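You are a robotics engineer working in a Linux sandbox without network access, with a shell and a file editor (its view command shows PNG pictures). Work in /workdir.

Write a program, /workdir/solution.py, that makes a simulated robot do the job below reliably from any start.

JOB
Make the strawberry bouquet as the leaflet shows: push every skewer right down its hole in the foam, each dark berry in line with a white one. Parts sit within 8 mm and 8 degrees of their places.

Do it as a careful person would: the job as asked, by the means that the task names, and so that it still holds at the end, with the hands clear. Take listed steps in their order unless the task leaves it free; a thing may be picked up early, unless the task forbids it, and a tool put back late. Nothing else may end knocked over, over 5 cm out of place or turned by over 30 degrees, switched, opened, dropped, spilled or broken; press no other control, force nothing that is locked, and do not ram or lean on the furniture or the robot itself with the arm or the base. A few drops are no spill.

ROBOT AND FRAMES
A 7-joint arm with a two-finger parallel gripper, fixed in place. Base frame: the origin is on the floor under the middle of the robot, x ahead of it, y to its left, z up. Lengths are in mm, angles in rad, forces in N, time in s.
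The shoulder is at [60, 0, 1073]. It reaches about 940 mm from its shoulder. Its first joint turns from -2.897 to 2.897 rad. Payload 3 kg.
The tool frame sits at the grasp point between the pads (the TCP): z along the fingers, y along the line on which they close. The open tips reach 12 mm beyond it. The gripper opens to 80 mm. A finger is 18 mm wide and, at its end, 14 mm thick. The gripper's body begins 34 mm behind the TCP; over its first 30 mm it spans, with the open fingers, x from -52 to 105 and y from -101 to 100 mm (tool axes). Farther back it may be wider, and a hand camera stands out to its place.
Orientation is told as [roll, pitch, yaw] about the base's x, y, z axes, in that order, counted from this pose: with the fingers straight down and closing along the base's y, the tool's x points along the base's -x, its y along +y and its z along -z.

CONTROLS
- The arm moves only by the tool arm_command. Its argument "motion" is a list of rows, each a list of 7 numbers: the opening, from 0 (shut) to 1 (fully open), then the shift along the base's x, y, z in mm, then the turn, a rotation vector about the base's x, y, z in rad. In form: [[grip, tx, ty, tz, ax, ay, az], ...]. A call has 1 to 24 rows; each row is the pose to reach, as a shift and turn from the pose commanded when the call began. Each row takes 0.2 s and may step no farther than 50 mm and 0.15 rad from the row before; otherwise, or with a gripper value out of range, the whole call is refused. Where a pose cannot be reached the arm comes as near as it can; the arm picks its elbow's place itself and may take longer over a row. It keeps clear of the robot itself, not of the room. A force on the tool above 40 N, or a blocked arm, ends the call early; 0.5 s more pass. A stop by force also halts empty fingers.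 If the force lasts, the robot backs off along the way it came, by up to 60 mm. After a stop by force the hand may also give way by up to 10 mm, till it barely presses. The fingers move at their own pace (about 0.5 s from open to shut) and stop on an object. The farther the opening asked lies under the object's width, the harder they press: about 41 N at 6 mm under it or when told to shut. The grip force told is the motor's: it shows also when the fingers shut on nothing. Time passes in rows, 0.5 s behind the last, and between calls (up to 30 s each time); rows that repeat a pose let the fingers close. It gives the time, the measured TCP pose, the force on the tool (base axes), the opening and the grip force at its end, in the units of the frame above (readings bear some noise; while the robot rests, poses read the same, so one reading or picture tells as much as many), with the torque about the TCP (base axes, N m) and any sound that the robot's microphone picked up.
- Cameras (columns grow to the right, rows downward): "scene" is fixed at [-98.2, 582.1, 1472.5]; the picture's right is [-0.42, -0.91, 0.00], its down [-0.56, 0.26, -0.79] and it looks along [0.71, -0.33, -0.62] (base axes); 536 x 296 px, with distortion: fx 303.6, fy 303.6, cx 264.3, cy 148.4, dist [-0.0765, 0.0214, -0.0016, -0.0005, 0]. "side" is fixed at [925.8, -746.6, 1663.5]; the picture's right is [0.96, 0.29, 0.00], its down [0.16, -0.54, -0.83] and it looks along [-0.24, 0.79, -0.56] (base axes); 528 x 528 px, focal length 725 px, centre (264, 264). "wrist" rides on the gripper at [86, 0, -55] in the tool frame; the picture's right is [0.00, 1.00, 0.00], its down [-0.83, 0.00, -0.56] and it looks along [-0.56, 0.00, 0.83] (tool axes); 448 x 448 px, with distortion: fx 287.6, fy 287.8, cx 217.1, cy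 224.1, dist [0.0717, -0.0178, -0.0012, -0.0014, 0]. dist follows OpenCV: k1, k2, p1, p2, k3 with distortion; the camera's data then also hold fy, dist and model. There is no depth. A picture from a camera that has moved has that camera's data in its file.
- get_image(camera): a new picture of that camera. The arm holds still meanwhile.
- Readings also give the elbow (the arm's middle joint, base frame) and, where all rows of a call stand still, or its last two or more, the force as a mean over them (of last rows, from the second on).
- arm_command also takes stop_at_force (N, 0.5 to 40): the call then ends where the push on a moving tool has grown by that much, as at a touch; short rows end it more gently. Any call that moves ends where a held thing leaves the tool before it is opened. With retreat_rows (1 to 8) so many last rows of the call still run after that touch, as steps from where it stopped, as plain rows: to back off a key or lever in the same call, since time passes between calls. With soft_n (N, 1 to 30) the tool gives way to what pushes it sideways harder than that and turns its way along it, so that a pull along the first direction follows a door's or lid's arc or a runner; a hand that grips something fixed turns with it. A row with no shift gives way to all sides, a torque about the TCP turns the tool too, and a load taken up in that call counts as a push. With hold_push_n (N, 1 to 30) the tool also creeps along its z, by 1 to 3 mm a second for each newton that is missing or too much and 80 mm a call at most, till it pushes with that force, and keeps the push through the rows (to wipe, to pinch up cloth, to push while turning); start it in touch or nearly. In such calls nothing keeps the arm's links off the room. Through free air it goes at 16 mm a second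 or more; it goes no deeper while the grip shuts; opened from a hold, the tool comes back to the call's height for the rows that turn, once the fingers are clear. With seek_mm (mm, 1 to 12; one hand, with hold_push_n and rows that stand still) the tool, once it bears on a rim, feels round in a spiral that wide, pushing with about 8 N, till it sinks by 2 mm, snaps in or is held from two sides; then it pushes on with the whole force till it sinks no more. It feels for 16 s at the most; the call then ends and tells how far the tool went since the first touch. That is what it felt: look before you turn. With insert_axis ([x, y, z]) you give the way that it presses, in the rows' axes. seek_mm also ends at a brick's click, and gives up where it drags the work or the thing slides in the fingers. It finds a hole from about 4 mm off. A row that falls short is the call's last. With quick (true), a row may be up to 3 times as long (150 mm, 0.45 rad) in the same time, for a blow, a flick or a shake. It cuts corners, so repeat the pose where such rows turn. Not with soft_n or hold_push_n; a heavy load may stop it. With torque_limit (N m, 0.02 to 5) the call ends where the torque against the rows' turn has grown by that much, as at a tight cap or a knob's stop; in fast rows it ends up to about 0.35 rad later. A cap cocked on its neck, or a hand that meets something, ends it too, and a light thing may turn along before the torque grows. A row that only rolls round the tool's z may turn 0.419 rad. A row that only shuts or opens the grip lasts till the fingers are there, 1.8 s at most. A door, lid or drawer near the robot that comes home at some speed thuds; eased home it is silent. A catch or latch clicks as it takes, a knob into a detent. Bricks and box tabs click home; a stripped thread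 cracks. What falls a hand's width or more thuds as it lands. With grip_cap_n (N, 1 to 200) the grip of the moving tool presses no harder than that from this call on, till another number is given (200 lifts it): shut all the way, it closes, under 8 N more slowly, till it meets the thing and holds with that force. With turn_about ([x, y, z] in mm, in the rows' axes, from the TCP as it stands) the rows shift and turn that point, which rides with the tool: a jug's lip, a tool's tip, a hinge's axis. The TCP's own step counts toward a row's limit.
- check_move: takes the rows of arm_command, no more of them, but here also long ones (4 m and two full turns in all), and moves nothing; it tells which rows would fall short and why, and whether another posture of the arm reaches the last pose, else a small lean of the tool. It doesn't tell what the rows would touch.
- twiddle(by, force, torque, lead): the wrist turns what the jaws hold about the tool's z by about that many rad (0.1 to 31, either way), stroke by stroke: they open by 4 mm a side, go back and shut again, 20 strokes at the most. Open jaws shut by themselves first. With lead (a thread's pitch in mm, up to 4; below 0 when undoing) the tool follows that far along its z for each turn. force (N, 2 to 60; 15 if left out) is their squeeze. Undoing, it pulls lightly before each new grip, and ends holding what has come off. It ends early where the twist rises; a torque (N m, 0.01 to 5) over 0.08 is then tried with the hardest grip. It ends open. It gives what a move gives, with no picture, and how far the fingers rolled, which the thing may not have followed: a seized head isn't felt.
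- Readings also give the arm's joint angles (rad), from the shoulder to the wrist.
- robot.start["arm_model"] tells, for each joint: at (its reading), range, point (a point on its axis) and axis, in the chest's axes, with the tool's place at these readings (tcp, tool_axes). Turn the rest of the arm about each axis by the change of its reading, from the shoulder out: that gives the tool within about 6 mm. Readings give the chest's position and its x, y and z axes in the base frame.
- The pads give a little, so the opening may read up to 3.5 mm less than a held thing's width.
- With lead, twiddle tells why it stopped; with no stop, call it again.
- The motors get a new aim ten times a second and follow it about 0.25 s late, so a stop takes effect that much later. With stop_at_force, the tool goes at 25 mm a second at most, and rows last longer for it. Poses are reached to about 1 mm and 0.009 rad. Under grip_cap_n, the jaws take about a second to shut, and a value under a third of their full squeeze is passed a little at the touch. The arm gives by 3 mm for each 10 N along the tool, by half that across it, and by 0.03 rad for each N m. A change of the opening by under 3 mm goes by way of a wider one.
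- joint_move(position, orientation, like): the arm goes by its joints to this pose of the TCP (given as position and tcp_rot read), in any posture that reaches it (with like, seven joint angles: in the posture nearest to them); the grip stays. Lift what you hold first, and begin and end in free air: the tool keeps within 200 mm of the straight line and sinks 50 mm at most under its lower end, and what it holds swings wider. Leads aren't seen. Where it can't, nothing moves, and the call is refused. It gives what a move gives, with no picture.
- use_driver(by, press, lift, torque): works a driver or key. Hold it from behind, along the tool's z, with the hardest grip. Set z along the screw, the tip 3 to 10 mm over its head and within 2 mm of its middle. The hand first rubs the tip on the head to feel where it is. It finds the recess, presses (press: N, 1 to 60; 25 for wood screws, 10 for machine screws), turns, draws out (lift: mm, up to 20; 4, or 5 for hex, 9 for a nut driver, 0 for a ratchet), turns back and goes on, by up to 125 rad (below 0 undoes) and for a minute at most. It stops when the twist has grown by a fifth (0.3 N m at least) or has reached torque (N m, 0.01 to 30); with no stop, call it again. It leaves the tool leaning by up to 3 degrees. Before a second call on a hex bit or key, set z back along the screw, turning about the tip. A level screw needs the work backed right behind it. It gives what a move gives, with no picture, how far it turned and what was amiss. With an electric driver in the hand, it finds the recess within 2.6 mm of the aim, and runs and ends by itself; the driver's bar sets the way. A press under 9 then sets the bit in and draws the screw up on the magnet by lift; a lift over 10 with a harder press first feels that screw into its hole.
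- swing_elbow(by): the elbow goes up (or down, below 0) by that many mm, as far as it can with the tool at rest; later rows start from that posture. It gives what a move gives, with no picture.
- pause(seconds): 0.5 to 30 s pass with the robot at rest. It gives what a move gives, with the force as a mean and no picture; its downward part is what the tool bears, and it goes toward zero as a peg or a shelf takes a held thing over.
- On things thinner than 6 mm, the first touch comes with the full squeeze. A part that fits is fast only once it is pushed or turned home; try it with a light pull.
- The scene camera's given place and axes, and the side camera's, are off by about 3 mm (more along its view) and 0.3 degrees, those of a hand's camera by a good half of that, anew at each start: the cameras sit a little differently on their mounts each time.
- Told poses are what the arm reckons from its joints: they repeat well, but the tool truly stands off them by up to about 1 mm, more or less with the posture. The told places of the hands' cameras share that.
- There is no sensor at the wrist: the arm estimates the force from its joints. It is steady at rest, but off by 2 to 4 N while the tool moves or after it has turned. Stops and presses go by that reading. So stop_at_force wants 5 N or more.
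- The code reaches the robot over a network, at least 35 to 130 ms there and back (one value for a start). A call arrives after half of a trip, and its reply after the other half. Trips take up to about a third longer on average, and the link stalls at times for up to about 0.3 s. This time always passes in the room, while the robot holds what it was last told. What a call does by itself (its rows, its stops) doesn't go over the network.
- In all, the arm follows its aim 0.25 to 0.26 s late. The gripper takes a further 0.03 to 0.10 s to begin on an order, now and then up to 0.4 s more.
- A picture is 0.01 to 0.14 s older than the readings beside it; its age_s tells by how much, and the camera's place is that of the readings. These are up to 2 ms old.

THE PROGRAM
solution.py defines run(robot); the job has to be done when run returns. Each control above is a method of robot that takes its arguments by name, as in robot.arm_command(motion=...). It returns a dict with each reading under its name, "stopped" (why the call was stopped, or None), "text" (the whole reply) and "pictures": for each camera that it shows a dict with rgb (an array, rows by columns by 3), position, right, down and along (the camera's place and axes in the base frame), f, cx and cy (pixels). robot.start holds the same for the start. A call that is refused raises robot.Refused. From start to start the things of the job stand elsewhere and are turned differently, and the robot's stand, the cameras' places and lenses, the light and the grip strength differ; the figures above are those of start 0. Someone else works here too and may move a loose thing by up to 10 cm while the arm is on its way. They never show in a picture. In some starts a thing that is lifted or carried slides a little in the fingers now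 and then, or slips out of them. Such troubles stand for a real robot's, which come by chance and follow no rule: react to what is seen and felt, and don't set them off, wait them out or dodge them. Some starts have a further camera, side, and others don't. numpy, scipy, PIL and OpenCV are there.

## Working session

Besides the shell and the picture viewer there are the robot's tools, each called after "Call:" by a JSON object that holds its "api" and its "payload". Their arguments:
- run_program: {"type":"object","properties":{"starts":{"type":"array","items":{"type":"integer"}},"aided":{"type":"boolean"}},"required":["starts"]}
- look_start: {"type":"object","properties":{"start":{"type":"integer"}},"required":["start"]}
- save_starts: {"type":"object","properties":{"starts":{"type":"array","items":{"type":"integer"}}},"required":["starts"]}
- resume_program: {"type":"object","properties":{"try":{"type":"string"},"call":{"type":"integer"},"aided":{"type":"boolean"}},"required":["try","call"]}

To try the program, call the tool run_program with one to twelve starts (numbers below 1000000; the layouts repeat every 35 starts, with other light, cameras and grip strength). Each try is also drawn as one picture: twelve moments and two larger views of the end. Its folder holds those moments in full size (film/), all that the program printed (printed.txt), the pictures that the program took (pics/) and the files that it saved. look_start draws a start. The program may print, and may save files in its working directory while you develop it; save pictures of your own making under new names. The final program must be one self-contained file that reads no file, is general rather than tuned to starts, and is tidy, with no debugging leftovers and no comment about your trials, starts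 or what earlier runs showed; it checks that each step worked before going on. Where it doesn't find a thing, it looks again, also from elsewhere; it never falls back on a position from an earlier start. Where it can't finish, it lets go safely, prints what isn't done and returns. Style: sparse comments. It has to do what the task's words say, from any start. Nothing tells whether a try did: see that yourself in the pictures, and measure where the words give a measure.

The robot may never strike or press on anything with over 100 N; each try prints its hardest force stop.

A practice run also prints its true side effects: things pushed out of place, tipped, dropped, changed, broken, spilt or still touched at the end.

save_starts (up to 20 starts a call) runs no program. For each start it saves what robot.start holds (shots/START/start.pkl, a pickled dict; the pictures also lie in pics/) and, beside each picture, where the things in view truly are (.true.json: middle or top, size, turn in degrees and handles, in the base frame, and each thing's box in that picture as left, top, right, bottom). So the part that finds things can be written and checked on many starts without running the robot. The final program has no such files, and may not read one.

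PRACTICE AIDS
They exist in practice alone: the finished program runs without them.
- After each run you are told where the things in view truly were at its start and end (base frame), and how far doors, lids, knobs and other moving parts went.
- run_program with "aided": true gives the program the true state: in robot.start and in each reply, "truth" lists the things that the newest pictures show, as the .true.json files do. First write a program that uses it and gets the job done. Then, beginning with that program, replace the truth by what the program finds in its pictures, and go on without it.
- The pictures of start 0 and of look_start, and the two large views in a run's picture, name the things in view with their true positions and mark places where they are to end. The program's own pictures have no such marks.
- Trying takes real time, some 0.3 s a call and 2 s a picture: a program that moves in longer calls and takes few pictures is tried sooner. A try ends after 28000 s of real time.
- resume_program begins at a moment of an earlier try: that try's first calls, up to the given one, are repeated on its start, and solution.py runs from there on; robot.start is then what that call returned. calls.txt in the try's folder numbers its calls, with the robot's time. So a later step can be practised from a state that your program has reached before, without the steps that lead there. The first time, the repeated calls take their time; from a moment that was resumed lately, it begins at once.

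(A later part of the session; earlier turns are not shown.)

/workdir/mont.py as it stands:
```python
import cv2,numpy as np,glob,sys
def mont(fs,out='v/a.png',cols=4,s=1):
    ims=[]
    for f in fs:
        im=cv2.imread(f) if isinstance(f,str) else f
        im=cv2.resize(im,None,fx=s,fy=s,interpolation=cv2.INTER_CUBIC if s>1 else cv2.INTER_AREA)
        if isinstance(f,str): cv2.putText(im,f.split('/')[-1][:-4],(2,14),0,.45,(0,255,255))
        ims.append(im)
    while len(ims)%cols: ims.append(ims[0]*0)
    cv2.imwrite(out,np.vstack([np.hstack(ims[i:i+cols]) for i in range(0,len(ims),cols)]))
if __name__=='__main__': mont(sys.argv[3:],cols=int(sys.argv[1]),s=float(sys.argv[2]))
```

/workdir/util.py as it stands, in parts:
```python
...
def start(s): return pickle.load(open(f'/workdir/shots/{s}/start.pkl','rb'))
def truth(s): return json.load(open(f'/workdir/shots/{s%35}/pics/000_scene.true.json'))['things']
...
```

```bash
cd /workdir; mkdir -p src; cat > src/a_geom.py <<'E'
"""Builds the strawberry bouquet: heart, white, pink and dark berries, in the leaflet's order."""
from dataclasses import dataclass, replace

import cv2
import numpy as np
from scipy.optimize import least_squares
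from scipy.spatial import cKDTree
from scipy.spatial.transform import Rotation

UP = np.array([0.0, 0.0, 1.0])
DOWNWARD = np.diag([-1.0, 1.0, -1.0])

# Sizes of the parts, in mm.
ORDER = ("heart", "white", "pink", "dark")
LENGTH = {"heart": 242.0, "white": 201.0, "pink": 166.0, "dark": 166.0}
WAIST = {"heart": 15.0, "white": 28.0, "pink": 28.0, "dark": 28.0}
WIDTH = {"heart": 55.0, "white": 35.5, "pink": 35.5, "dark": 35.5}
BERRY_PROFILE = np.array([(0, 0), (1, 3.4), (3, 6.3), (6, 9.1), (10, 11.9), (15, 14.5), (20, 16.3),
                          (25, 17.4), (30, 17.8), (35, 17.1), (39, 15), (42, 11), (44, 4)], float)
HEART_PROFILE = np.array([(4, 6), (3, 13), (5, 20), (11, 24), (19, 24), (27, 19), (35, 12), (43, 4)], float)
FOAM_HEIGHT, RIM_HEIGHT, RIM_RADIUS = 127.0, 138.0, 74.0
MOUTH_RADIUS, HOLE_DROP = 5.25, 45.0
STAND_SIZE = np.array([200.0, 124.0, 46.0])
SLOT_DEPTH = 40.0
SLOTS = np.array([(x, y) for x in (-75, 0, 75) for y in (-40, 40)] + [(-37.5, 0), (37.5, 0)])
# Kind, radius, bearing and outward tilt of each hole in the foam.
HOLES = [("heart", 0.0, 0.0, 0.0)] + [
    (kind, radius, np.radians(first + 90 * k), np.radians(tilt))
    for kind, radius, first, tilt in (("white", 26, 45, 14), ("pink", 50, 0, 26), ("dark", 50, 45, 26))
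    for k in range(4)]

# The arm: wrist offsets, the longest shoulder-to-wrist span and the last joint's usable range.
FLANGE, WRIST_OFFSET, SPAN = 207.0, 88.0, 715.0
ROLL_RANGE = (-3.42, 1.85)
PAD = np.array([0.0, 0.0, 3.5])


def unit(v):
    v = np.asarray(v, float)
    return v / np.maximum(np.linalg.norm(v, axis=-1, keepdims=True), 1e-9)


def dot(a, b):
    return (a * b).sum(-1)


def heading(angle):
    return np.stack([np.cos(angle), np.sin(angle), np.zeros_like(angle)], -1)


def frame(z, x):
    """Axes (as columns) with the given z, and x as near to the given one as can be."""
    z = unit(z)
    x = unit(x - z * dot(z, x)[..., None])
    return np.stack(np.broadcast_arrays(x, np.cross(z, x), z), -1)


def wrap(angle, period):
    return (angle + period / 2) % period - period / 2


@dataclass(eq=False)
class Skewer:
    """A berry pop or the heart pick; the axis runs from the tip to the head."""
    kind: str
    tip: np.ndarray
    axis: np.ndarray
    across: np.ndarray

    def below_top(self, depth):
        return self.tip + np.multiply.outer(LENGTH[self.kind] - np.asarray(depth, float), self.axis)

    @property
    def waist(self):
        return self.below_top(WAIST[self.kind])

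    def placed(self, p, R):
        return Skewer(self.kind, p + R @ self.tip, R @ self.axis, R @ self.across)

    def seen_from(self, p, R):
        return self.placed(-R.T @ p, R.T)

    def head_balls(self):
        if self.kind != "heart":
            return np.c_[self.below_top([8, 17, 29]), [8.5, 14.5, 18.3]]
        middle, side = self.below_top(HEART_PROFILE[:, 0]), np.outer(HEART_PROFILE[:, 1], self.across)
        return np.c_[np.r_[middle + side, middle - side], np.full(2 * len(side), 3.5)]

    def balls(self):
        stick = self.below_top(np.arange(52, LENGTH[self.kind] - 50, 15))
        return np.r_[self.head_balls(), np.c_[stick, np.full(len(stick), 4.0)]]


@dataclass(eq=False)
class Pot:
    centre: np.ndarray  # middle of the foam's top
    yaw: float

    def mouths(self):
        radius, bearing = np.array([h[1:3] for h in HOLES]).T
        return self.centre + radius[:, None] * heading(self.yaw + bearing)

    def seat(self, hole):
        """The skewer that belongs in this hole, pushed right down."""
        kind, _, bearing, tilt = HOLES[hole]
        axis = np.sin(tilt) * heading(self.yaw + bearing) + np.cos(tilt) * UP
        return Skewer(kind, self.mouths()[hole] - axis * hole_depth(hole), axis, heading(self.yaw))

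    def balls(self):
        ring = heading(np.arange(24) * np.pi / 12)
        rim = self.centre + RIM_RADIUS * ring + (RIM_HEIGHT - FOAM_HEIGHT - 4) * UP
        body = self.centre - np.outer([72, 100], UP)
        return np.r_[np.c_[rim, np.full(24, 4.0)], np.c_[body, [68, 62]]]


def hole_depth(hole):
    return HOLE_DROP / np.cos(HOLES[hole][3])


@dataclass(eq=False)
class Stand:
    centre: np.ndarray  # middle of the top face
    yaw: float

    def at(self, local):
        return self.centre + np.asarray(local) @ frame(UP, heading(self.yaw)).T

    def corners(self):
        return self.at(STAND_SIZE * [(x, y, z) for x in (-.5, .5) for y in (-.5, .5) for z in (0, -1)])

    def seat(self, slot, kind):
        return Skewer(kind, self.at([*SLOTS[slot], -SLOT_DEPTH]), UP, heading(self.yaw))

    def balls(self):
        grid = [(x, y, -20) for x in (-81, -40, 0, 40, 81) for y in (-43, 0, 43)]
        return np.c_[self.at(grid), np.full(len(grid), 23.0)]


E
cat > src/b_plan.py <<'E'
def box_distance(x, y, z, half):
    x, y, z = np.abs(x) - half[0], np.abs(y) - half[1], np.abs(z) - half[2]
    outside = np.sqrt(np.maximum(x, 0) ** 2 + np.maximum(y, 0) ** 2 + np.maximum(z, 0) ** 2)
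    return outside + np.minimum(np.maximum(np.maximum(x, y), z), 0)


def rod_distance(q, a, b, radius):
    """From points q (3, poses, points) to a rod whose ends are (3,) or (poses, 3)."""
    a, b = (np.atleast_2d(np.float32(end)).T[:, :, None] for end in (a, b))
    q, span = q - a, b - a
    t = np.clip((q * span).sum(0) / (span * span).sum(0), 0, 1)
    return np.sqrt(((q - t * span) ** 2).sum(0)) - radius


class Planner:
    """Reach, clearance and paths of the hand among obstacles that are given as balls."""

    def __init__(self, shoulder):
        self.shoulder = shoulder
        self.random = np.random.default_rng(0)

    def wrist(self, P, z):
        """The wrist's centre, and the direction from it to the tool's axis."""
        flange = P - FLANGE * z
        out = frame(z, flange - self.shoulder)[..., 0]
        return flange - WRIST_OFFSET * out, out

    def stretch(self, P, R):
        return np.linalg.norm(self.wrist(P, R[..., 2])[0] - self.shoulder, axis=-1)

    def roll(self, P, R):
        out = self.wrist(P, R[..., 2])[1]
        middle = np.mean(ROLL_RANGE)
        return middle + wrap(np.arctan2(dot(out, R[..., 1]), -dot(out, R[..., 0])) - middle, 2 * np.pi)

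    def axes(self, P, z, roll):
        out = self.wrist(P, z)[1]
        roll = np.asarray(roll)[..., None]
        return frame(z, -np.cos(roll) * out - np.sin(roll) * np.cross(z, out))

    def reaches(self, P, R, spare=0.0):
        roll = self.roll(P, R)
        return (self.stretch(P, R) < SPAN - spare) & (roll > ROLL_RANGE[0]) & (roll < ROLL_RANGE[1])

    def clearance(self, P, R, balls, opening, held=None):
        """For each pose, the gap between the balls and the hand, the forearm or the held skewer."""
        if len(P) > 200:
            return np.concatenate([self.clearance(P[i:i + 200], R[i:i + 200], balls, opening, held)
                                   for i in range(0, len(P), 200)])
        q = np.ascontiguousarray(((balls[:, :3] - P[:, None]) @ R).transpose(2, 0, 1), np.float32)
        x, y, z = q
        finger = np.abs(y) - np.float32(opening / 2)
        tapered = np.maximum(np.abs(x) - 0.19 * np.clip(-z - 34, 0, 70), 0)
        wrist, out = self.wrist(P, R[..., 2])
        back, left, wrist = (np.einsum("ni,nij->nj", v, R) for v in
                             (unit(self.shoulder - wrist), np.cross(out, R[..., 2]), wrist - P))
        gaps = [box_distance(x, finger - 7, z - 3, (9, 7, 9)),
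                box_distance(x, finger - 17, z + 20, (10, 9, 14)),
                box_distance(tapered, y, z + 81, (18.5, 102, 47)),
                box_distance(x + 41, y, z + 61.5, (11, 17, 18)),
                rod_distance(q, (92, -5, -65), (92, 5, -65), 17),
                rod_distance(q, (30, 0, -92), (85, 0, -72), 7),
                rod_distance(q, (0, 0, -135), (0, 0, -250), 48),
                rod_distance(q, wrist, wrist + 80 * left, 58),
                rod_distance(q, wrist + 80 * left, wrist + 250 * back + 40 * left, 52)]
        if held is not None:
            gaps.append(rod_distance(q, held.tip, held.waist, 2))
            gaps.append(rod_distance(q, held.waist, held.waist + held.axis, WIDTH[held.kind] / 2 + 1))
        return (np.minimum.reduce(gaps) - balls[:, 3]).min(1)

    def poses(self, knots):
        P, lean = knots[..., :3], knots[..., 3:5]
        z = unit(np.concatenate([lean, -np.ones_like(lean[..., :1])], -1))
        return P, self.axes(P, z, knots[..., 5])

    def path(self, start, goal, balls, floor, opening, held=None):
        """Closely spaced poses from start to goal with their clearances, or None."""
        a, b = (np.r_[p, -R[:2, 2] / R[2, 2], self.roll(p, R)] for p, R in (start, goal))
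        scale = np.array([1, 1, 1, 170, 170, 110])
        lowest = held.tip if held is not None else np.array([0, 0, 12.0])
        ends = self.poses(np.array([a, b]))
        end_gaps = self.clearance(*ends, balls, opening, held)
        longest = max(SPAN, self.stretch(*ends).max()) + 0.5
        floor = min(floor, (ends[0] + ends[1] @ lowest)[:, 2].min() - 1)

        def judge(knots):
            P, R = self.poses(knots)
            gap = self.clearance(P, R, balls, opening, held)
            away = [np.linalg.norm(P - end[:3], axis=1) for end in (a, b)]
            wanted = np.minimum(np.minimum(*(min(g - 1, 12) + 0.12 * d for g, d in zip(end_gaps, away))), 30)
            stretch = self.stretch(P, R)
            beyond = (np.maximum(stretch - longest, 0) + np.maximum(300 - stretch, 0)
                      + np.maximum(floor - (P + R @ lowest)[:, 2], 0))
            return np.maximum(wanted - gap, 0) + 3 * np.maximum(min(4, end_gaps.min()) - gap, 0), beyond, gap

        def sample(vias, step):
            knots = [a, *vias, b]
            legs = [np.linspace(u, v, int(np.linalg.norm((v - u) * scale) / step) + 2)[1:]
                    for u, v in zip(knots, knots[1:])]
            return np.concatenate(legs)

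        def cost(vias, step=12):
            near, beyond, _ = judge(sample(vias, step))
            fault = near + 3 * beyond
            length = np.linalg.norm(np.diff([a, *vias, b], axis=0) * scale, axis=1).sum()
            return fault.max() + 0.1 * fault.sum() + 0.002 * length, fault.max(), vias

        def raised(knot, other, rise, share):
            via = knot + share * (other - knot)
            via[2] = max(knot[2] + rise, via[2])
            for _ in range(10):
                if self.stretch(*self.poses(via)) < SPAN - 3:
                    break
                via[3:5] += 0.06 * unit(via[:2] - self.shoulder[:2])
            return via

        rises = ((0, 0.3), (70, 0), (70, 0.15), (140, 0), (140, 0.15), (210, 0.05))
        guesses = sorted((cost(np.array([raised(a, b, *u), raised(b, a, *v)])) for u in rises for v in rises),
                         key=lambda c: c[0])
        for attempt, best in enumerate(guesses[:8]):
            step = 12 if attempt == 0 else 6
            if best[1] > 1 or attempt:
                u, v = best[2]
                best = cost(np.array([(2 * a + u) / 3, u, (u + v) / 2, v, (v + 2 * b) / 3]), step)
            for _ in range(500):
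                if best[1] <= 1:
                    break
                nudge = self.random.normal(size=best[2].shape) / scale * self.random.choice([4, 12, 35])
                nudge *= self.random.random((len(nudge), 1)) < 0.4
                best = min(best, cost(best[2] + nudge, step), key=lambda c: c[0])
            knots = sample(best[2], 3)
            _, beyond, gap = judge(knots)
            if beyond.max() < 1.5 and gap.min() > min(3, end_gaps.min() - 1.5):
                return (*self.poses(knots), gap)
        return None


class Setback(Exception):
    """A step did not work out."""


class Arm:
    """Moves the tool, keeping track of the commanded (aim) and the measured pose."""

    def __init__(self, robot):
        self.robot = robot
        self.read(robot.start)
        self.aim = (self.p, self.R)
        self.opening = self.width

    def read(self, reply):
        self.reply = reply
        self.p = np.array(reply["position"], float)
        self.R = Rotation.from_euler("xyz", reply["tcp_rot"]).as_matrix() @ DOWNWARD
        self.force = np.array(reply["wrist_force"], float)
        self.width = reply["gripper_width"]

    def follow(self, poses, **options):
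        """Runs through the poses, one a row; False if the arm was stopped or fell short."""
        for first in range(0, len(poses), 24):
            part = poses[first:first + 24]
            p0, R0 = self.aim
            rows = [[min(self.opening / 80, 1.0), *(p - p0), *Rotation.from_matrix(R @ R0.T).as_rotvec()]
                    for p, R in part]
            self.read(self.robot.arm_command(motion=np.array(rows).tolist(), **options))
            self.aim = part[-1]
            if self.reply["stopped"] or "out of reach" in self.reply["text"]:
                self.aim = (self.p, self.R)
                return False
        return True

    def line(self, p, R=None, step=15.0, rest=0, **options):
        p0, R0 = self.aim
        turn = Rotation.from_matrix((R0 if R is None else R) @ R0.T).as_rotvec()
        count = int(max(np.linalg.norm(p - p0) / step, np.linalg.norm(turn) / min(0.12, step / 150))) + 1
        shares = [k / count for k in range(1, count + 1)] + [1.0] * rest
        return self.follow([(p0 + s * (p - p0), Rotation.from_rotvec(s * turn).as_matrix() @ R0)
                            for s in shares], **options)

    def travel(self, P, R, gap, **options):
        """Follows a planned path, more slowly where it is tight."""
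        P, R = np.r_[[self.aim[0]], P], np.r_[[self.aim[1]], R]
        turns = Rotation.from_matrix(R[1:] @ R[:-1].transpose(0, 2, 1)).magnitude()
        effort = np.maximum(np.linalg.norm(np.diff(P, axis=0), axis=1) / 44, turns / 0.13)
        effort /= np.clip(gap / 45, 0.22, 1)
        poses, spent = [], 0.0
        for k, more in enumerate(effort):
            if spent + more > 1:
                poses.append((P[k], R[k]))
                spent = 0.0
            spent += more
        return self.follow(poses + [(P[-1], R[-1])], **options)

    def grip(self, opening, **options):
        self.opening = opening
        return self.follow([self.aim] * 2, **options)


E
cat > src/x_aided.py <<'E'
import pickle, time
LEANS=np.arange(-35,36,5)
def spins(axis, ref, angles, lean):
    e=np.c_[angles,np.full(len(angles),-np.radians(lean))]
    return frame(-axis,ref)@Rotation.from_euler('ZY',e).as_matrix()
class Job:
    def __init__(s,robot):
        s.robot=robot; s.arm=Arm(robot); s.pl=Planner(np.array([60,0,1073.])); s.log=[]; s.filled=set()
        s.truth=robot.start['truth']; s.sync(True)
        orig=s.arm.read
        def read(o):
            orig(o); s.truth=o['truth']
            extra=[l for l in o['text'].split('\n') if not l.startswith(('t:','pos','tcp','wrist','mom','grip','fing','joint','elbow','chest','mean'))]
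            if extra or np.linalg.norm(s.arm.force)>12: print('  !!',o['t'],s.tag,extra,o['wrist_force'],o['gripper_width'])
            s.log.append(dict(tag=s.tag,move={k:v for k,v in o.items() if k!='pictures'},aim=s.arm.aim))
            s.watch()
        s.arm.read=read; s.tag='start'; s.held=None; s.hc=None
    def watch(s):
        t=s.truth[0]
        if np.linalg.norm(np.array(t['centre'][:2])-s.lastpot)>1.5: print('  POT moved',s.arm.reply['t'],s.tag,s.lastpot,t)
        s.lastpot=np.array(t['centre'][:2])
        if s.held is not None:
            mid=s.held.tip+s.held.axis*LENGTH[s.held.kind]/2
            t=s.near(s.arm.p+s.arm.R@mid,s.held.kind); d=s.arm.R.T@(t['centre']-s.arm.p)-mid
            if np.linalg.norm(d-s.hc)>1.6: print('  SLIP',s.arm.reply['t'],s.tag,np.round(d,1),t['centre'],t['tilt'],'exp tilt',round(np.degrees(np.arccos(min(1,(s.arm.R@s.held.axis)[2])))),s.arm.width); s.hc=d
    def near(s,p,kind):
        return min([t for t in s.truth if t['name'].startswith({'white':'pearl'}.get(kind,kind)) and ('pop' in t['name'] or 'pick' in t['name'])],key=lambda t:np.linalg.norm(t['centre']-p))
    def sync(s,first=False):
        t=s.truth[0]; s.pot=Pot(np.array([*t['centre'][:2],857.]),np.radians(t['yaw']))
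        if first: s.lastpot=s.pot.centre[:2]
        s.stock=[]
        for t in s.truth:
            k={'pearl':'white'}.get(t['name'].split()[0],t['name'].split()[0])
            if ('pop' in t['name'] or 'pick' in t['name']) and abs(t['foot_top_z'][0]-736)<3 and t['tilt']<5:
                s.stock.append(Skewer(k,np.array([*t['centre'][:2],736.]),UP,heading(np.radians(t['yaw']))))
    def balls(s,without=None):
        return np.vstack([s.pot.balls()]+[s.pot.seat(h).balls() for h in s.filled]+[k.balls() for k in s.stock if k is not without])
    def pic(s,tag,**kw):
        o=s.robot.get_image(camera='wrist'); c=dict(o['pictures']['wrist']); c['rgb']=cv2.imencode('.png',c['rgb'])[1]; s.truth=o['truth']
        s.log.append(dict(tag=tag,pic=c,truth=o['truth'],p=s.arm.p,R=s.arm.R,width=s.arm.width,filled=sorted(s.filled),held=None if s.held is None else vars(s.held),**kw))
    def go(s,p,R):
        t=time.process_time(); path=s.pl.path(s.arm.aim,(p,R),s.balls(),790,max(s.arm.opening,s.arm.width),s.held)
        t=time.process_time()-t
        if path is None: raise Setback('no path '+s.tag)
        if t>2 or path[2].min()<6: print('  path',s.tag,round(t,1),round(path[2].min(),1))
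        if not s.arm.travel(*path): raise Setback('stopped '+s.tag)
    def view(s,target,dist,z,roll,off=22):
        p=target+UP*dist
        for _ in range(4):
            R=s.pl.axes(p,unit(z),roll); a=np.radians(off)
            p=target-R@(np.array([85.1,0,-55.6])+dist*np.array([-np.sin(a),0,np.cos(a)]))
        return p,R
    def options(s,sk,balls,lean,rises,opening):
        ang=np.radians(np.arange(0,360,10.)) if sk.kind!='heart' else np.array([.5,1.5])*np.pi
        R=spins(sk.axis,sk.across,ang,lean); P=sk.waist-R@PAD
        ok=s.pl.reaches(P+sk.axis*rises[-1],R)&s.pl.reaches(P,R)
        R,P=R[ok],P[ok]
        if not len(P): return R,np.zeros((0,len(rises)))
        return R,np.stack([s.pl.clearance(P+sk.axis*r,R,balls,opening) for r in rises],1)
    def choose(s,kind):
        picks={};puts={}
        for sk in s.stock:
            if sk.kind!=kind: continue
            for l in LEANS:
                R,g=s.options(sk,s.balls(sk),l,[0,52],WIDTH[kind]+18)
                if len(R):
                    sc=np.minimum(g.min(1),18)-18-.5*abs(s.pl.roll(sk.waist,R)+.6)-.1*np.maximum(s.pl.stretch(sk.waist+UP*52,R)-695,0); k=sc.argmax(); picks[sk,l]=(sc[k],R[k],g[k].min())
        for h in range(13):
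            if HOLES[h][0]!=kind or h in s.filled: continue
            sk=s.pot.seat(h); rises=np.array([0,hole_depth(h)-26,hole_depth(h)-16,hole_depth(h)+7])
            for l in LEANS:
                R,g=s.options(sk,s.balls(),l,rises,WIDTH[kind]+10)
                if len(R):
                    g=np.minimum.accumulate(g[:,::-1],1)[:,::-1][:,:3]
                    sc=np.minimum(g,13)+np.minimum(g-6,0)*2-[0,8,11]-.3*abs(s.pl.roll(sk.waist,R)+.6)[:,None]; k,j=np.unravel_index(sc.argmax(),sc.shape); puts[h,l]=(sc[k,j],R[k],rises[j],g[k,j])
        best={}
        for (sk,l),a in picks.items():
            for (h,m),b in puts.items():
                if l==m and l<=30:
                    v=a[0]*.7+b[0]-.06*abs(l)
                    if (sk,h) not in best or v>best[sk,h][0]: best[sk,h]=(v,sk,h,l,a,b)
        from scipy.optimize import linear_sum_assignment
        S=list({k[0] for k in best}); H=list({k[1] for k in best})
        if not S: raise Setback('nothing to choose')
        M=np.array([[best.get((a,h),(-999,))[0] for h in H] for a in S]); i,j=linear_sum_assignment(-M)
        k=np.argmin(np.where(M[i,j]>-999,M[i,j],999))
        return best[S[i[k]],H[j[k]]]
    def one(s,kind):
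        A=s.arm; s.sync(); t=time.process_time()
        v,sk,h,l,a,b=s.choose(kind); R=a[1]
        print(kind,'t',A.reply['t'],'from',sk.tip[:2],'hole',h,'lean',l,'gaps %.0f %.0f'%(a[2],b[3]),'short %.0f'%b[2],'rolls %.1f %.1f'%(s.pl.roll(sk.waist,R),s.pl.roll(s.pot.seat(h).waist,b[1])),'cpu %.1f'%(time.process_time()-t))
        p=sk.waist-R@PAD; A.opening=WIDTH[kind]+18
        s.tag='topick'; s.go(p+UP*52,R); s.pic('pregrasp',target=vars(sk))
        t=s.near(sk.tip+UP*90,kind)
        if np.linalg.norm(t['centre'][:2]-sk.tip[:2])>2: print('  POP MOVED',t); return
        s.tag='down'; A.line(p,step=12); s.tag='grip'; A.grip(0,grip_cap_n=18)
        s.held=sk.seen_from(A.p,A.R); s.hc=np.zeros(3); s.stock.remove(sk); w=A.width
        s.tag='lift'; A.line(p+UP*52,step=9); s.pic('lifted')
        seat=s.pot.seat(h); R=b[1]; roll=s.pl.roll(seat.waist,R)
        out=unit((s.pot.centre-s.pl.shoulder)*[1,1,0])
        for dist in range(330,520,20):
            q,Q=s.view(s.pot.centre-out*110,dist,-UP,roll,off=22-l*.6)
            if s.pl.clearance(q[None],Q[None],s.balls(),40,s.held)[0]>25 and s.pl.reaches(q,Q): break
        else: q,Q=s.view(s.pot.centre-out*200,400,-UP,roll,off=10)
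        s.tag='tolook'; s.go(q,Q); s.pic('look'); s.sync(); seat=s.pot.seat(h)
        off=s.hc*[1.8,1.8,1]
        p=seat.tip-R@(s.held.tip+off); D=hole_depth(h); ax=seat.axis
        s.tag='tohole'; s.go(p+ax*(D+7),R); s.pic('pre',hole=h)
        s.tag='enter'
        if not A.line(p+ax*(D-14),step=3,stop_at_force=8): raise Setback('enter')
        s.tag='push'; A.line(p+ax*(b[2] or -3),step=5); f=A.force@ax; s.pic('in',hole=h)
        s.held=None; s.tag='open'; A.grip(WIDTH[kind]+10); s.tag='back'; A.line(p+ax*(D+7),step=10)
        if b[2]:
            t=s.near(seat.tip+ax*LENGTH[kind]/2,kind); print('   slid',t['centre'],t['tilt'])
            A.grip(0); s.tag='press'; A.line(p+ax*35,step=4); f=A.force@ax; A.line(p+ax*(D+7),step=10)
        s.filled.add(h); s.pic('after',hole=h)
        t=s.near(seat.tip+ax*LENGTH[kind]/2,kind)
        print('   w',w,'F %.1f'%f,'err',np.round(t['centre']-(seat.tip+ax*LENGTH[kind]/2),1),t['tilt'],t['yaw'] if kind=='heart' else '',A.reply['joint angles'])
def run(robot):
    s=Job(robot)
    try:
        for az in (-20,30):
            e=heading(np.radians(az)); s.go(*s.view(s.pl.shoulder*[1,1,0]+e*680+UP*776,620,-UP,0,off=24)); s.pic('survey')
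        out=unit((s.pot.centre-s.pl.shoulder)*[1,1,0]); left=np.cross(UP,out)
        for roll,z in [(1.4,-UP-.3*left),(0,-UP-.25*out),(-1.5,-UP+.3*out+.2*left),(-3,-UP+.35*out)]:
            s.go(*s.view(s.pot.centre,250,z,roll)); s.pic('calib')
        for kind in ORDER:
            for _ in range(7):
                if all(h in s.filled for h in range(13) if HOLES[h][0]==kind): break
                s.one(kind)
        s.arm.opening=80
        for roll,z in [(-1.5,-UP+.3*out+.2*left),(0,-UP-.1*out)]:
            s.go(*s.view(s.pot.centre,380,z,roll)); s.pic('final')
    except Setback as e:
        print('SETBACK',e); s.pic('fail'); s.arm.read(robot.pause(seconds=2)); print([(t['name'][:4],t['centre'],t['tilt']) for t in s.truth])
    finally:
        pickle.dump(s.log,open('log.pkl','wb'))
E
cat src/a_geom.py src/b_plan.py src/x_aided.py > solution.py
```

```text
(no output)
```

Call:
{"api": "run_program", "payload": {"starts": [0], "aided": true}}

```text
start 0: the program ran to its end; ended at 373 s after 236 calls; force stops 0; side effects: none; picture: runs/007_start0/film.png
truly, at the start (base frame, mm): weighted tin planter pot middle [601.0, 327.0, 799.0], turned -66.0 degrees; heart pick middle [864.0, 87.0, 857.0], turned -76.0 degrees; pearl berry pop middle [400.0, 554.0, 837.0], turned -61.0 degrees; pearl berry pop middle [473.0, 423.0, 837.0], turned -61.0 degrees; pearl berry pop middle [876.0, 206.0, 837.0], turned -76.0 degrees; pearl berry pop middle [912.0, 61.0, 837.0], turned -76.0 degrees; pink berry pop middle [330.0, 516.0, 819.0], turned -61.0 degrees; dark berry pop middle [816.0, 114.0, 819.0], turned -76.0 degrees; pink berry pop middle [366.0, 450.0, 819.0], turned -61.0 degrees; dark berry pop middle [798.0, 187.0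, 819.0], turned -76.0 degrees; pink berry pop middle [403.0, 385.0, 819.0], turned -61.0 degrees; dark berry pop middle [436.0, 489.0, 819.0], turned -61.0 degrees; pink berry pop middle [834.0, 42.0, 819.0], turned -76.0 degrees; dark berry pop middle [894.0, 134.0, 819.0], turned -76.0 degrees
truly, at the end (base frame, mm): weighted tin planter pot middle [601.0, 327.0, 799.0], turned -66.0 degrees; heart pick middle [603.0, 328.0, 933.0], turned -66.0 degrees; pearl berry pop middle [616.0, 366.0, 909.0], turned -105.0 degrees; pearl berry pop middle [639.0, 313.0, 909.0], turned -108.0 degrees; pearl berry pop middle [586.0, 289.0, 909.0], turned -53.0 degrees; pearl berry pop middle [562.0, 342.0, 909.0], turned -58.0 degrees; pink berry pop middle [660.0, 354.0, 886.0], turned 46.0 degrees; dark berry pop middle [624.0, 389.0, 886.0], turned -46.0 degrees; pink berry pop middle [574.0, 387.0, 886.0], turned -43.0 degrees; dark berry pop middle [754.0, 166.0, 742.0], turned 9.0 degrees; pink berry pop middle [541.0, 301.0, 886.0], turned -93.0 degrees; dark berry pop middle [539.0, 351.0, 886.0], turned 14.0 degrees; pink berry pop middle [627.0, 267.0, 886.0], turned -33.0 degrees; dark berry pop middle [577.0, 266.0, 886.0], turned -50.0 degrees
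truly, parts that move: pink treat box lid flap turns from 90 (shut) to 0 (open) degrees: 0 at the start, 0 to 0 on the way, 0 at the end
s 21 22 short 0 rolls -0.4 -0.6 cpu 0.2
   w 34.8 F 7.1 err [-1.  -1.5 -0.5] 15  [0.166, -0.014, 0.29, 2.325, 0.801, 0.45, -1.155]
white t 90.3 from [473. 423.] hole 1 lean 0 gaps 30 14 short 0 rolls -0.8 -0.1 cpu 0.2
   w 35.6 F 3.7 err [ 1.5  0.  -0.5] 15  [0.18, 0.571, 0.318, 1.351, 0.012, 1.407, -0.119]
white t 116.2 from [400. 554.] hole 2 lean 0 gaps 30 14 short 0 rolls -0.5 -0.2 cpu 0.1
   w 35.6 F 4.8 err [ 1.   1.5 -0.5] 16  [0.485, 0.641, 0.232, 1.215, -0.253, 1.515, -0.052]
pink t 141.6 from [330. 516.] hole 6 lean -15 gaps 32 9 short 0 rolls -0.6 -3.0 cpu 0.3
   w 35.0 F 3.1 err [ 1.1  0.8 -0.6] 27  [0.325, 1.005, 0.463, 0.742, -0.351, 1.644, -2.929]
pink t 164.8 from [366. 450.] hole 7 lean -5 gaps 24 14 short 0 rolls -0.4 -0.9 cpu 0.3
   w 35.0 F 5.4 err [-0.8  1.1 -0.6] 27  [0.648, 0.576, 0.265, 1.475, -0.604, 1.44, -0.562]
pink t 193.0 from [834.  42.] hole 5 lean 0 gaps 21 15 short 0 rolls -0.9 -1.3 cpu 0.2
   w 34.8 F 5.6 err [-0.2 -1.1 -0.6] 27  [0.019, 0.374, 0.258, 1.806, 0.403, 1.082, -1.588]
pink t 219.6 from [403. 385.] hole 8 lean 0 gaps 30 15 short 0 rolls -0.5 -0.2 cpu 0.1
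   w 35.0 F 8.2 err [-1.1  0.2 -0.6] 27  [0.084, -0.11, 0.492, 2.588, -0.096, 0.206, -0.094]
dark t 240.8 from [816. 114.] hole 10 lean 10 gaps 24 17 short 24 rolls -0.8 -0.9 cpu 0.3
  SLIP 250.5 lift [ 1.2  6.8 13.9] [811.0, 119.0, 858.0] 7 exp tilt 0 32.8
  SLIP 253.3 tolook [ 0.1  3.1 15.1] [501.0, 255.0, 1046.0] 8 exp tilt 10 32.2
  SLIP 262.6 enter [ 2.6  2.7 15.5] [632.0, 400.0, 919.0] 26 exp tilt 26 32.0
   slid [624.0, 389.0, 886.0] 27
   w 35.0 F -0.1 err [-0.1  1.8 -0.6] 27  [0.665, 1.121, 0.023, 0.431, -0.12, 1.861, -0.85]
dark t 272.6 from [798. 187.] hole 9 lean 0 gaps 27 10 short 0 rolls -0.3 1.1 cpu 0.3
  SLIP 290.5 tohole [-2.7  7.1 -0.2] [509.0, 282.0, 1251.0] 18 exp tilt 14 34.4
  SLIP 299.0 enter [ 9.1  6.8 -2.2] [674.0, 309.0, 924.0] 37 exp tilt 26 34.8
  SLIP 301.1 push [ 26.9   8.6 -10.1] [651.0, 326.0, 904.0] 57 exp tilt 26 34.8
  !! 302.4 open ['heard: thud, thud'] [-0.8, 0.2, 1.1] 45.6
   w 35.0 F 2.2 err [-37.2  85.1  -0.6] 27  [0.426, 0.929, -0.204, 0.84, 0.435, 1.756, 0.953]
dark t 304.4 from [894. 134.] hole 12 lean 30 gaps 74 12 short 0 rolls -0.6 -1.1 cpu 0.2
   w 35.0 F 6.1 err [-0.9 -0.8 -0.6] 27  [1.943, -0.86, -1.82, 2.52, -0.948, -0.101, -0.19]
dark t 340.4 from [436. 489.] hole 11 lean -10 gaps 54 11 short 0 rolls -0.6 -1.9 cpu 0.1
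   w 35.6 F 3.9 err [-1.8  0.9 -0.6] 27  [1.562, 0.131, -0.763, 2.253, -0.806, 0.696, -1.393]
```

```bash
cd /workdir; head -8 runs/007_start0/printed.txt; ls runs/007_start0; du -sh runs/007_start0; df -h . | tail -1; cat >> util.py <<'E'
def loadlog(run):
    import glob
    L=pickle.load(open(glob.glob(f'/workdir/runs/{run:03d}_*/log.pkl')[0],'rb'))
    return L
def getpic(e):
    c=dict(e['pic']); c['rgb']=cv2.imdecode(c['rgb'],1); return c
E
cat > lv.py <<'E'
from util import *
from mont import mont
import sys
L=loadlog(int(sys.argv[1])); tags=sys.argv[2].split(','); sl=eval('np.s_['+sys.argv[3]+']') if len(sys.argv)>3 else np.s_[:]
ims=[]
for i,e in enumerate(L):
    if 'pic' in e and (e['tag'] in tags or tags==['all']):
        im=getpic(e)['rgb'][:,:,::-1].copy(); cv2.putText(im,f"{i} {e['tag']}",(2,14),0,.5,(0,255,255)); ims.append(im)
mont(ims[sl],cols=int(sys.argv[4]) if len(sys.argv)>4 else 4,s=float(sys.argv[5]) if len(sys.argv)>5 else 1)
E
python3 lv.py 7 pregrasp,lifted,look,pre,in 45:55 5 .85; cp v/a.png v/b.png; python3 lv.py 7 all 0:12 4 .85
```

```text
heart t 18.1 from [864.  87.] hole 0 lean 10 gaps 32 145 short 0 rolls -0.1 0.1 cpu 0.1
   w 54.0 F 4.4 err [2. 1. 0.] 2 -66.0 [0.237, 0.152, 0.328, 1.871, -0.087, 0.953, 0.18]
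white t 44.1 from [912.  61.] hole 3 lean 25 gaps 24 15 short 0 rolls -0.4 -0.1 cpu 0.3
   w 34.8 F 5.8 err [-2.5  1.  -0.5] 15  [0.176, 0.009, 0.426, 2.365, -0.55, 0.223, 0.297]
white t 66.2 from [876. 206.] hole 4 lean 20 gaps 21 22 short 0 rolls -0.4 -0.6 cpu 0.2
   w 34.8 F 7.1 err [-1.  -1.5 -0.5] 15  [0.166, -0.014, 0.29, 2.325, 0.801, 0.45, -1.155]
white t 90.3 from [473. 423.] hole 1 lean 0 gaps 30 14 short 0 rolls -0.8 -0.1 cpu 0.2
   w 35.6 F 3.7 err [ 1.5  0.  -0.5] 15  [0.18, 0.571, 0.318, 1.351, 0.012, 1.407, -0.119]
calls.txt
film
film.png
log.pkl
pics
printed.txt
solution.py
50M	runs/007_start0
/dev/vda        252G  1.6G   80G   2% /
```

View /workdir/v/b.png

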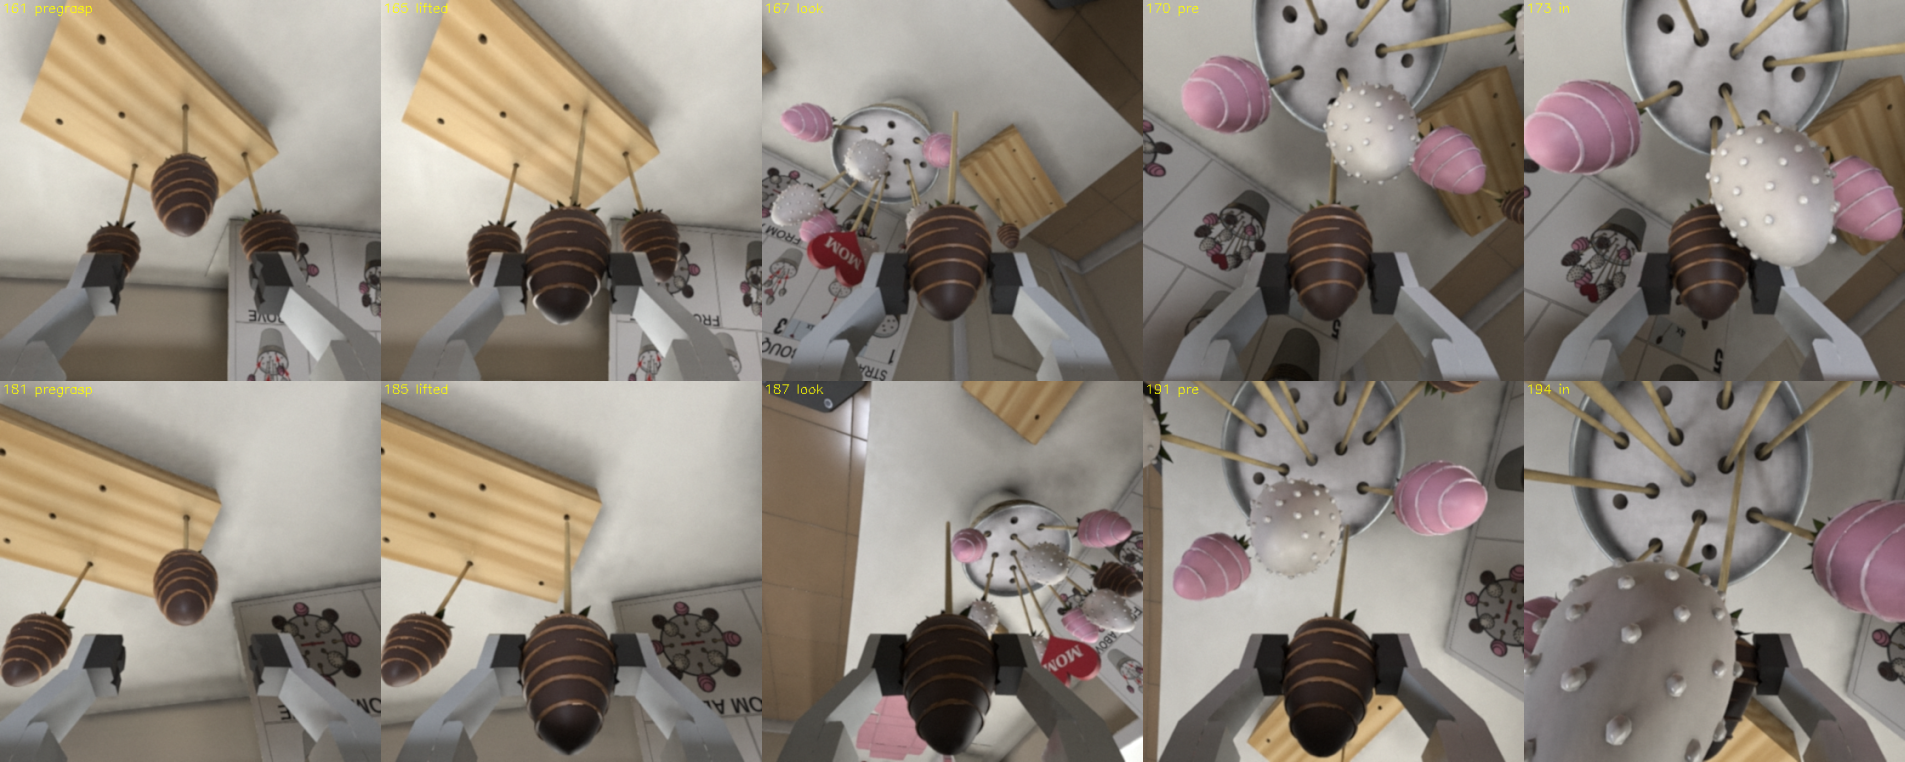

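View /workdir/v/a.png

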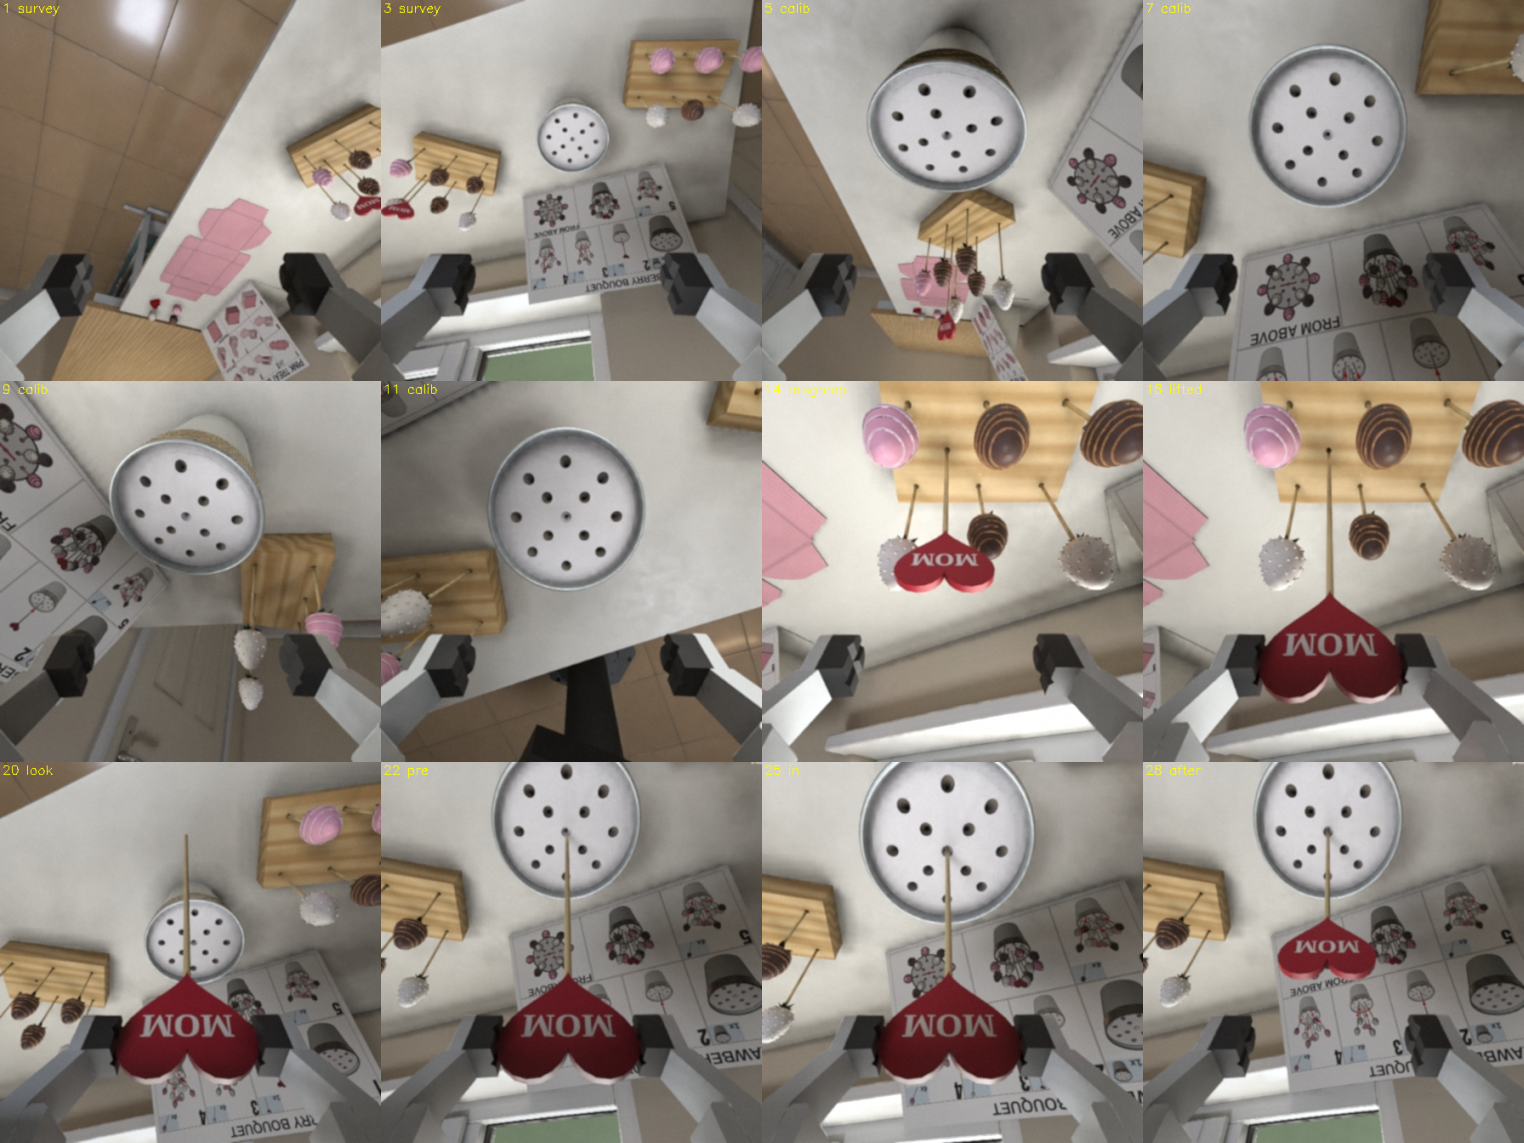

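```bash
cd /workdir; python3 - <<'E'
s=open('src/x_aided.py').read()
s=s.replace("""                s.one(kind)
""","""                try: s.one(kind)
                except Setback as e:
                    print('SETBACK',e)
                    if 'nothing' in str(e): break
                    s.pic('fail'); s.arm.read(robot.pause(seconds=2)); s.held=None; s.arm.grip(70); s.arm.line(s.arm.p+UP*20); s.pic('fail2')
                    print([(t['name'][:4],t['centre'],t['tilt']) for t in s.truth if t['tilt']>30])
""")
s=s.replace("""s.pic('pre',hole=h)
""","""s.pic('pre',hole=h)
        if np.linalg.norm(s.hc)>0:
            mid=s.held.tip+s.held.axis*LENGTH[kind]/2; t=s.near(A.p+A.R@mid,kind); d=A.R.T@(t['centre']-A.p)-mid
            al=s.held.axis*(d@s.held.axis); e=np.linalg.norm(mid+al-PAD); p=seat.tip-R@(s.held.tip+al+(d-al)*(e+LENGTH[kind]/2)/e); A.line(p+ax*(D+7),step=5); s.pic('pre',hole=h)
""")
open('src/x_aided.py','w').write(s)
E
cat src/a_geom.py src/b_plan.py src/x_aided.py > solution.py
```

```text
(no output)
```

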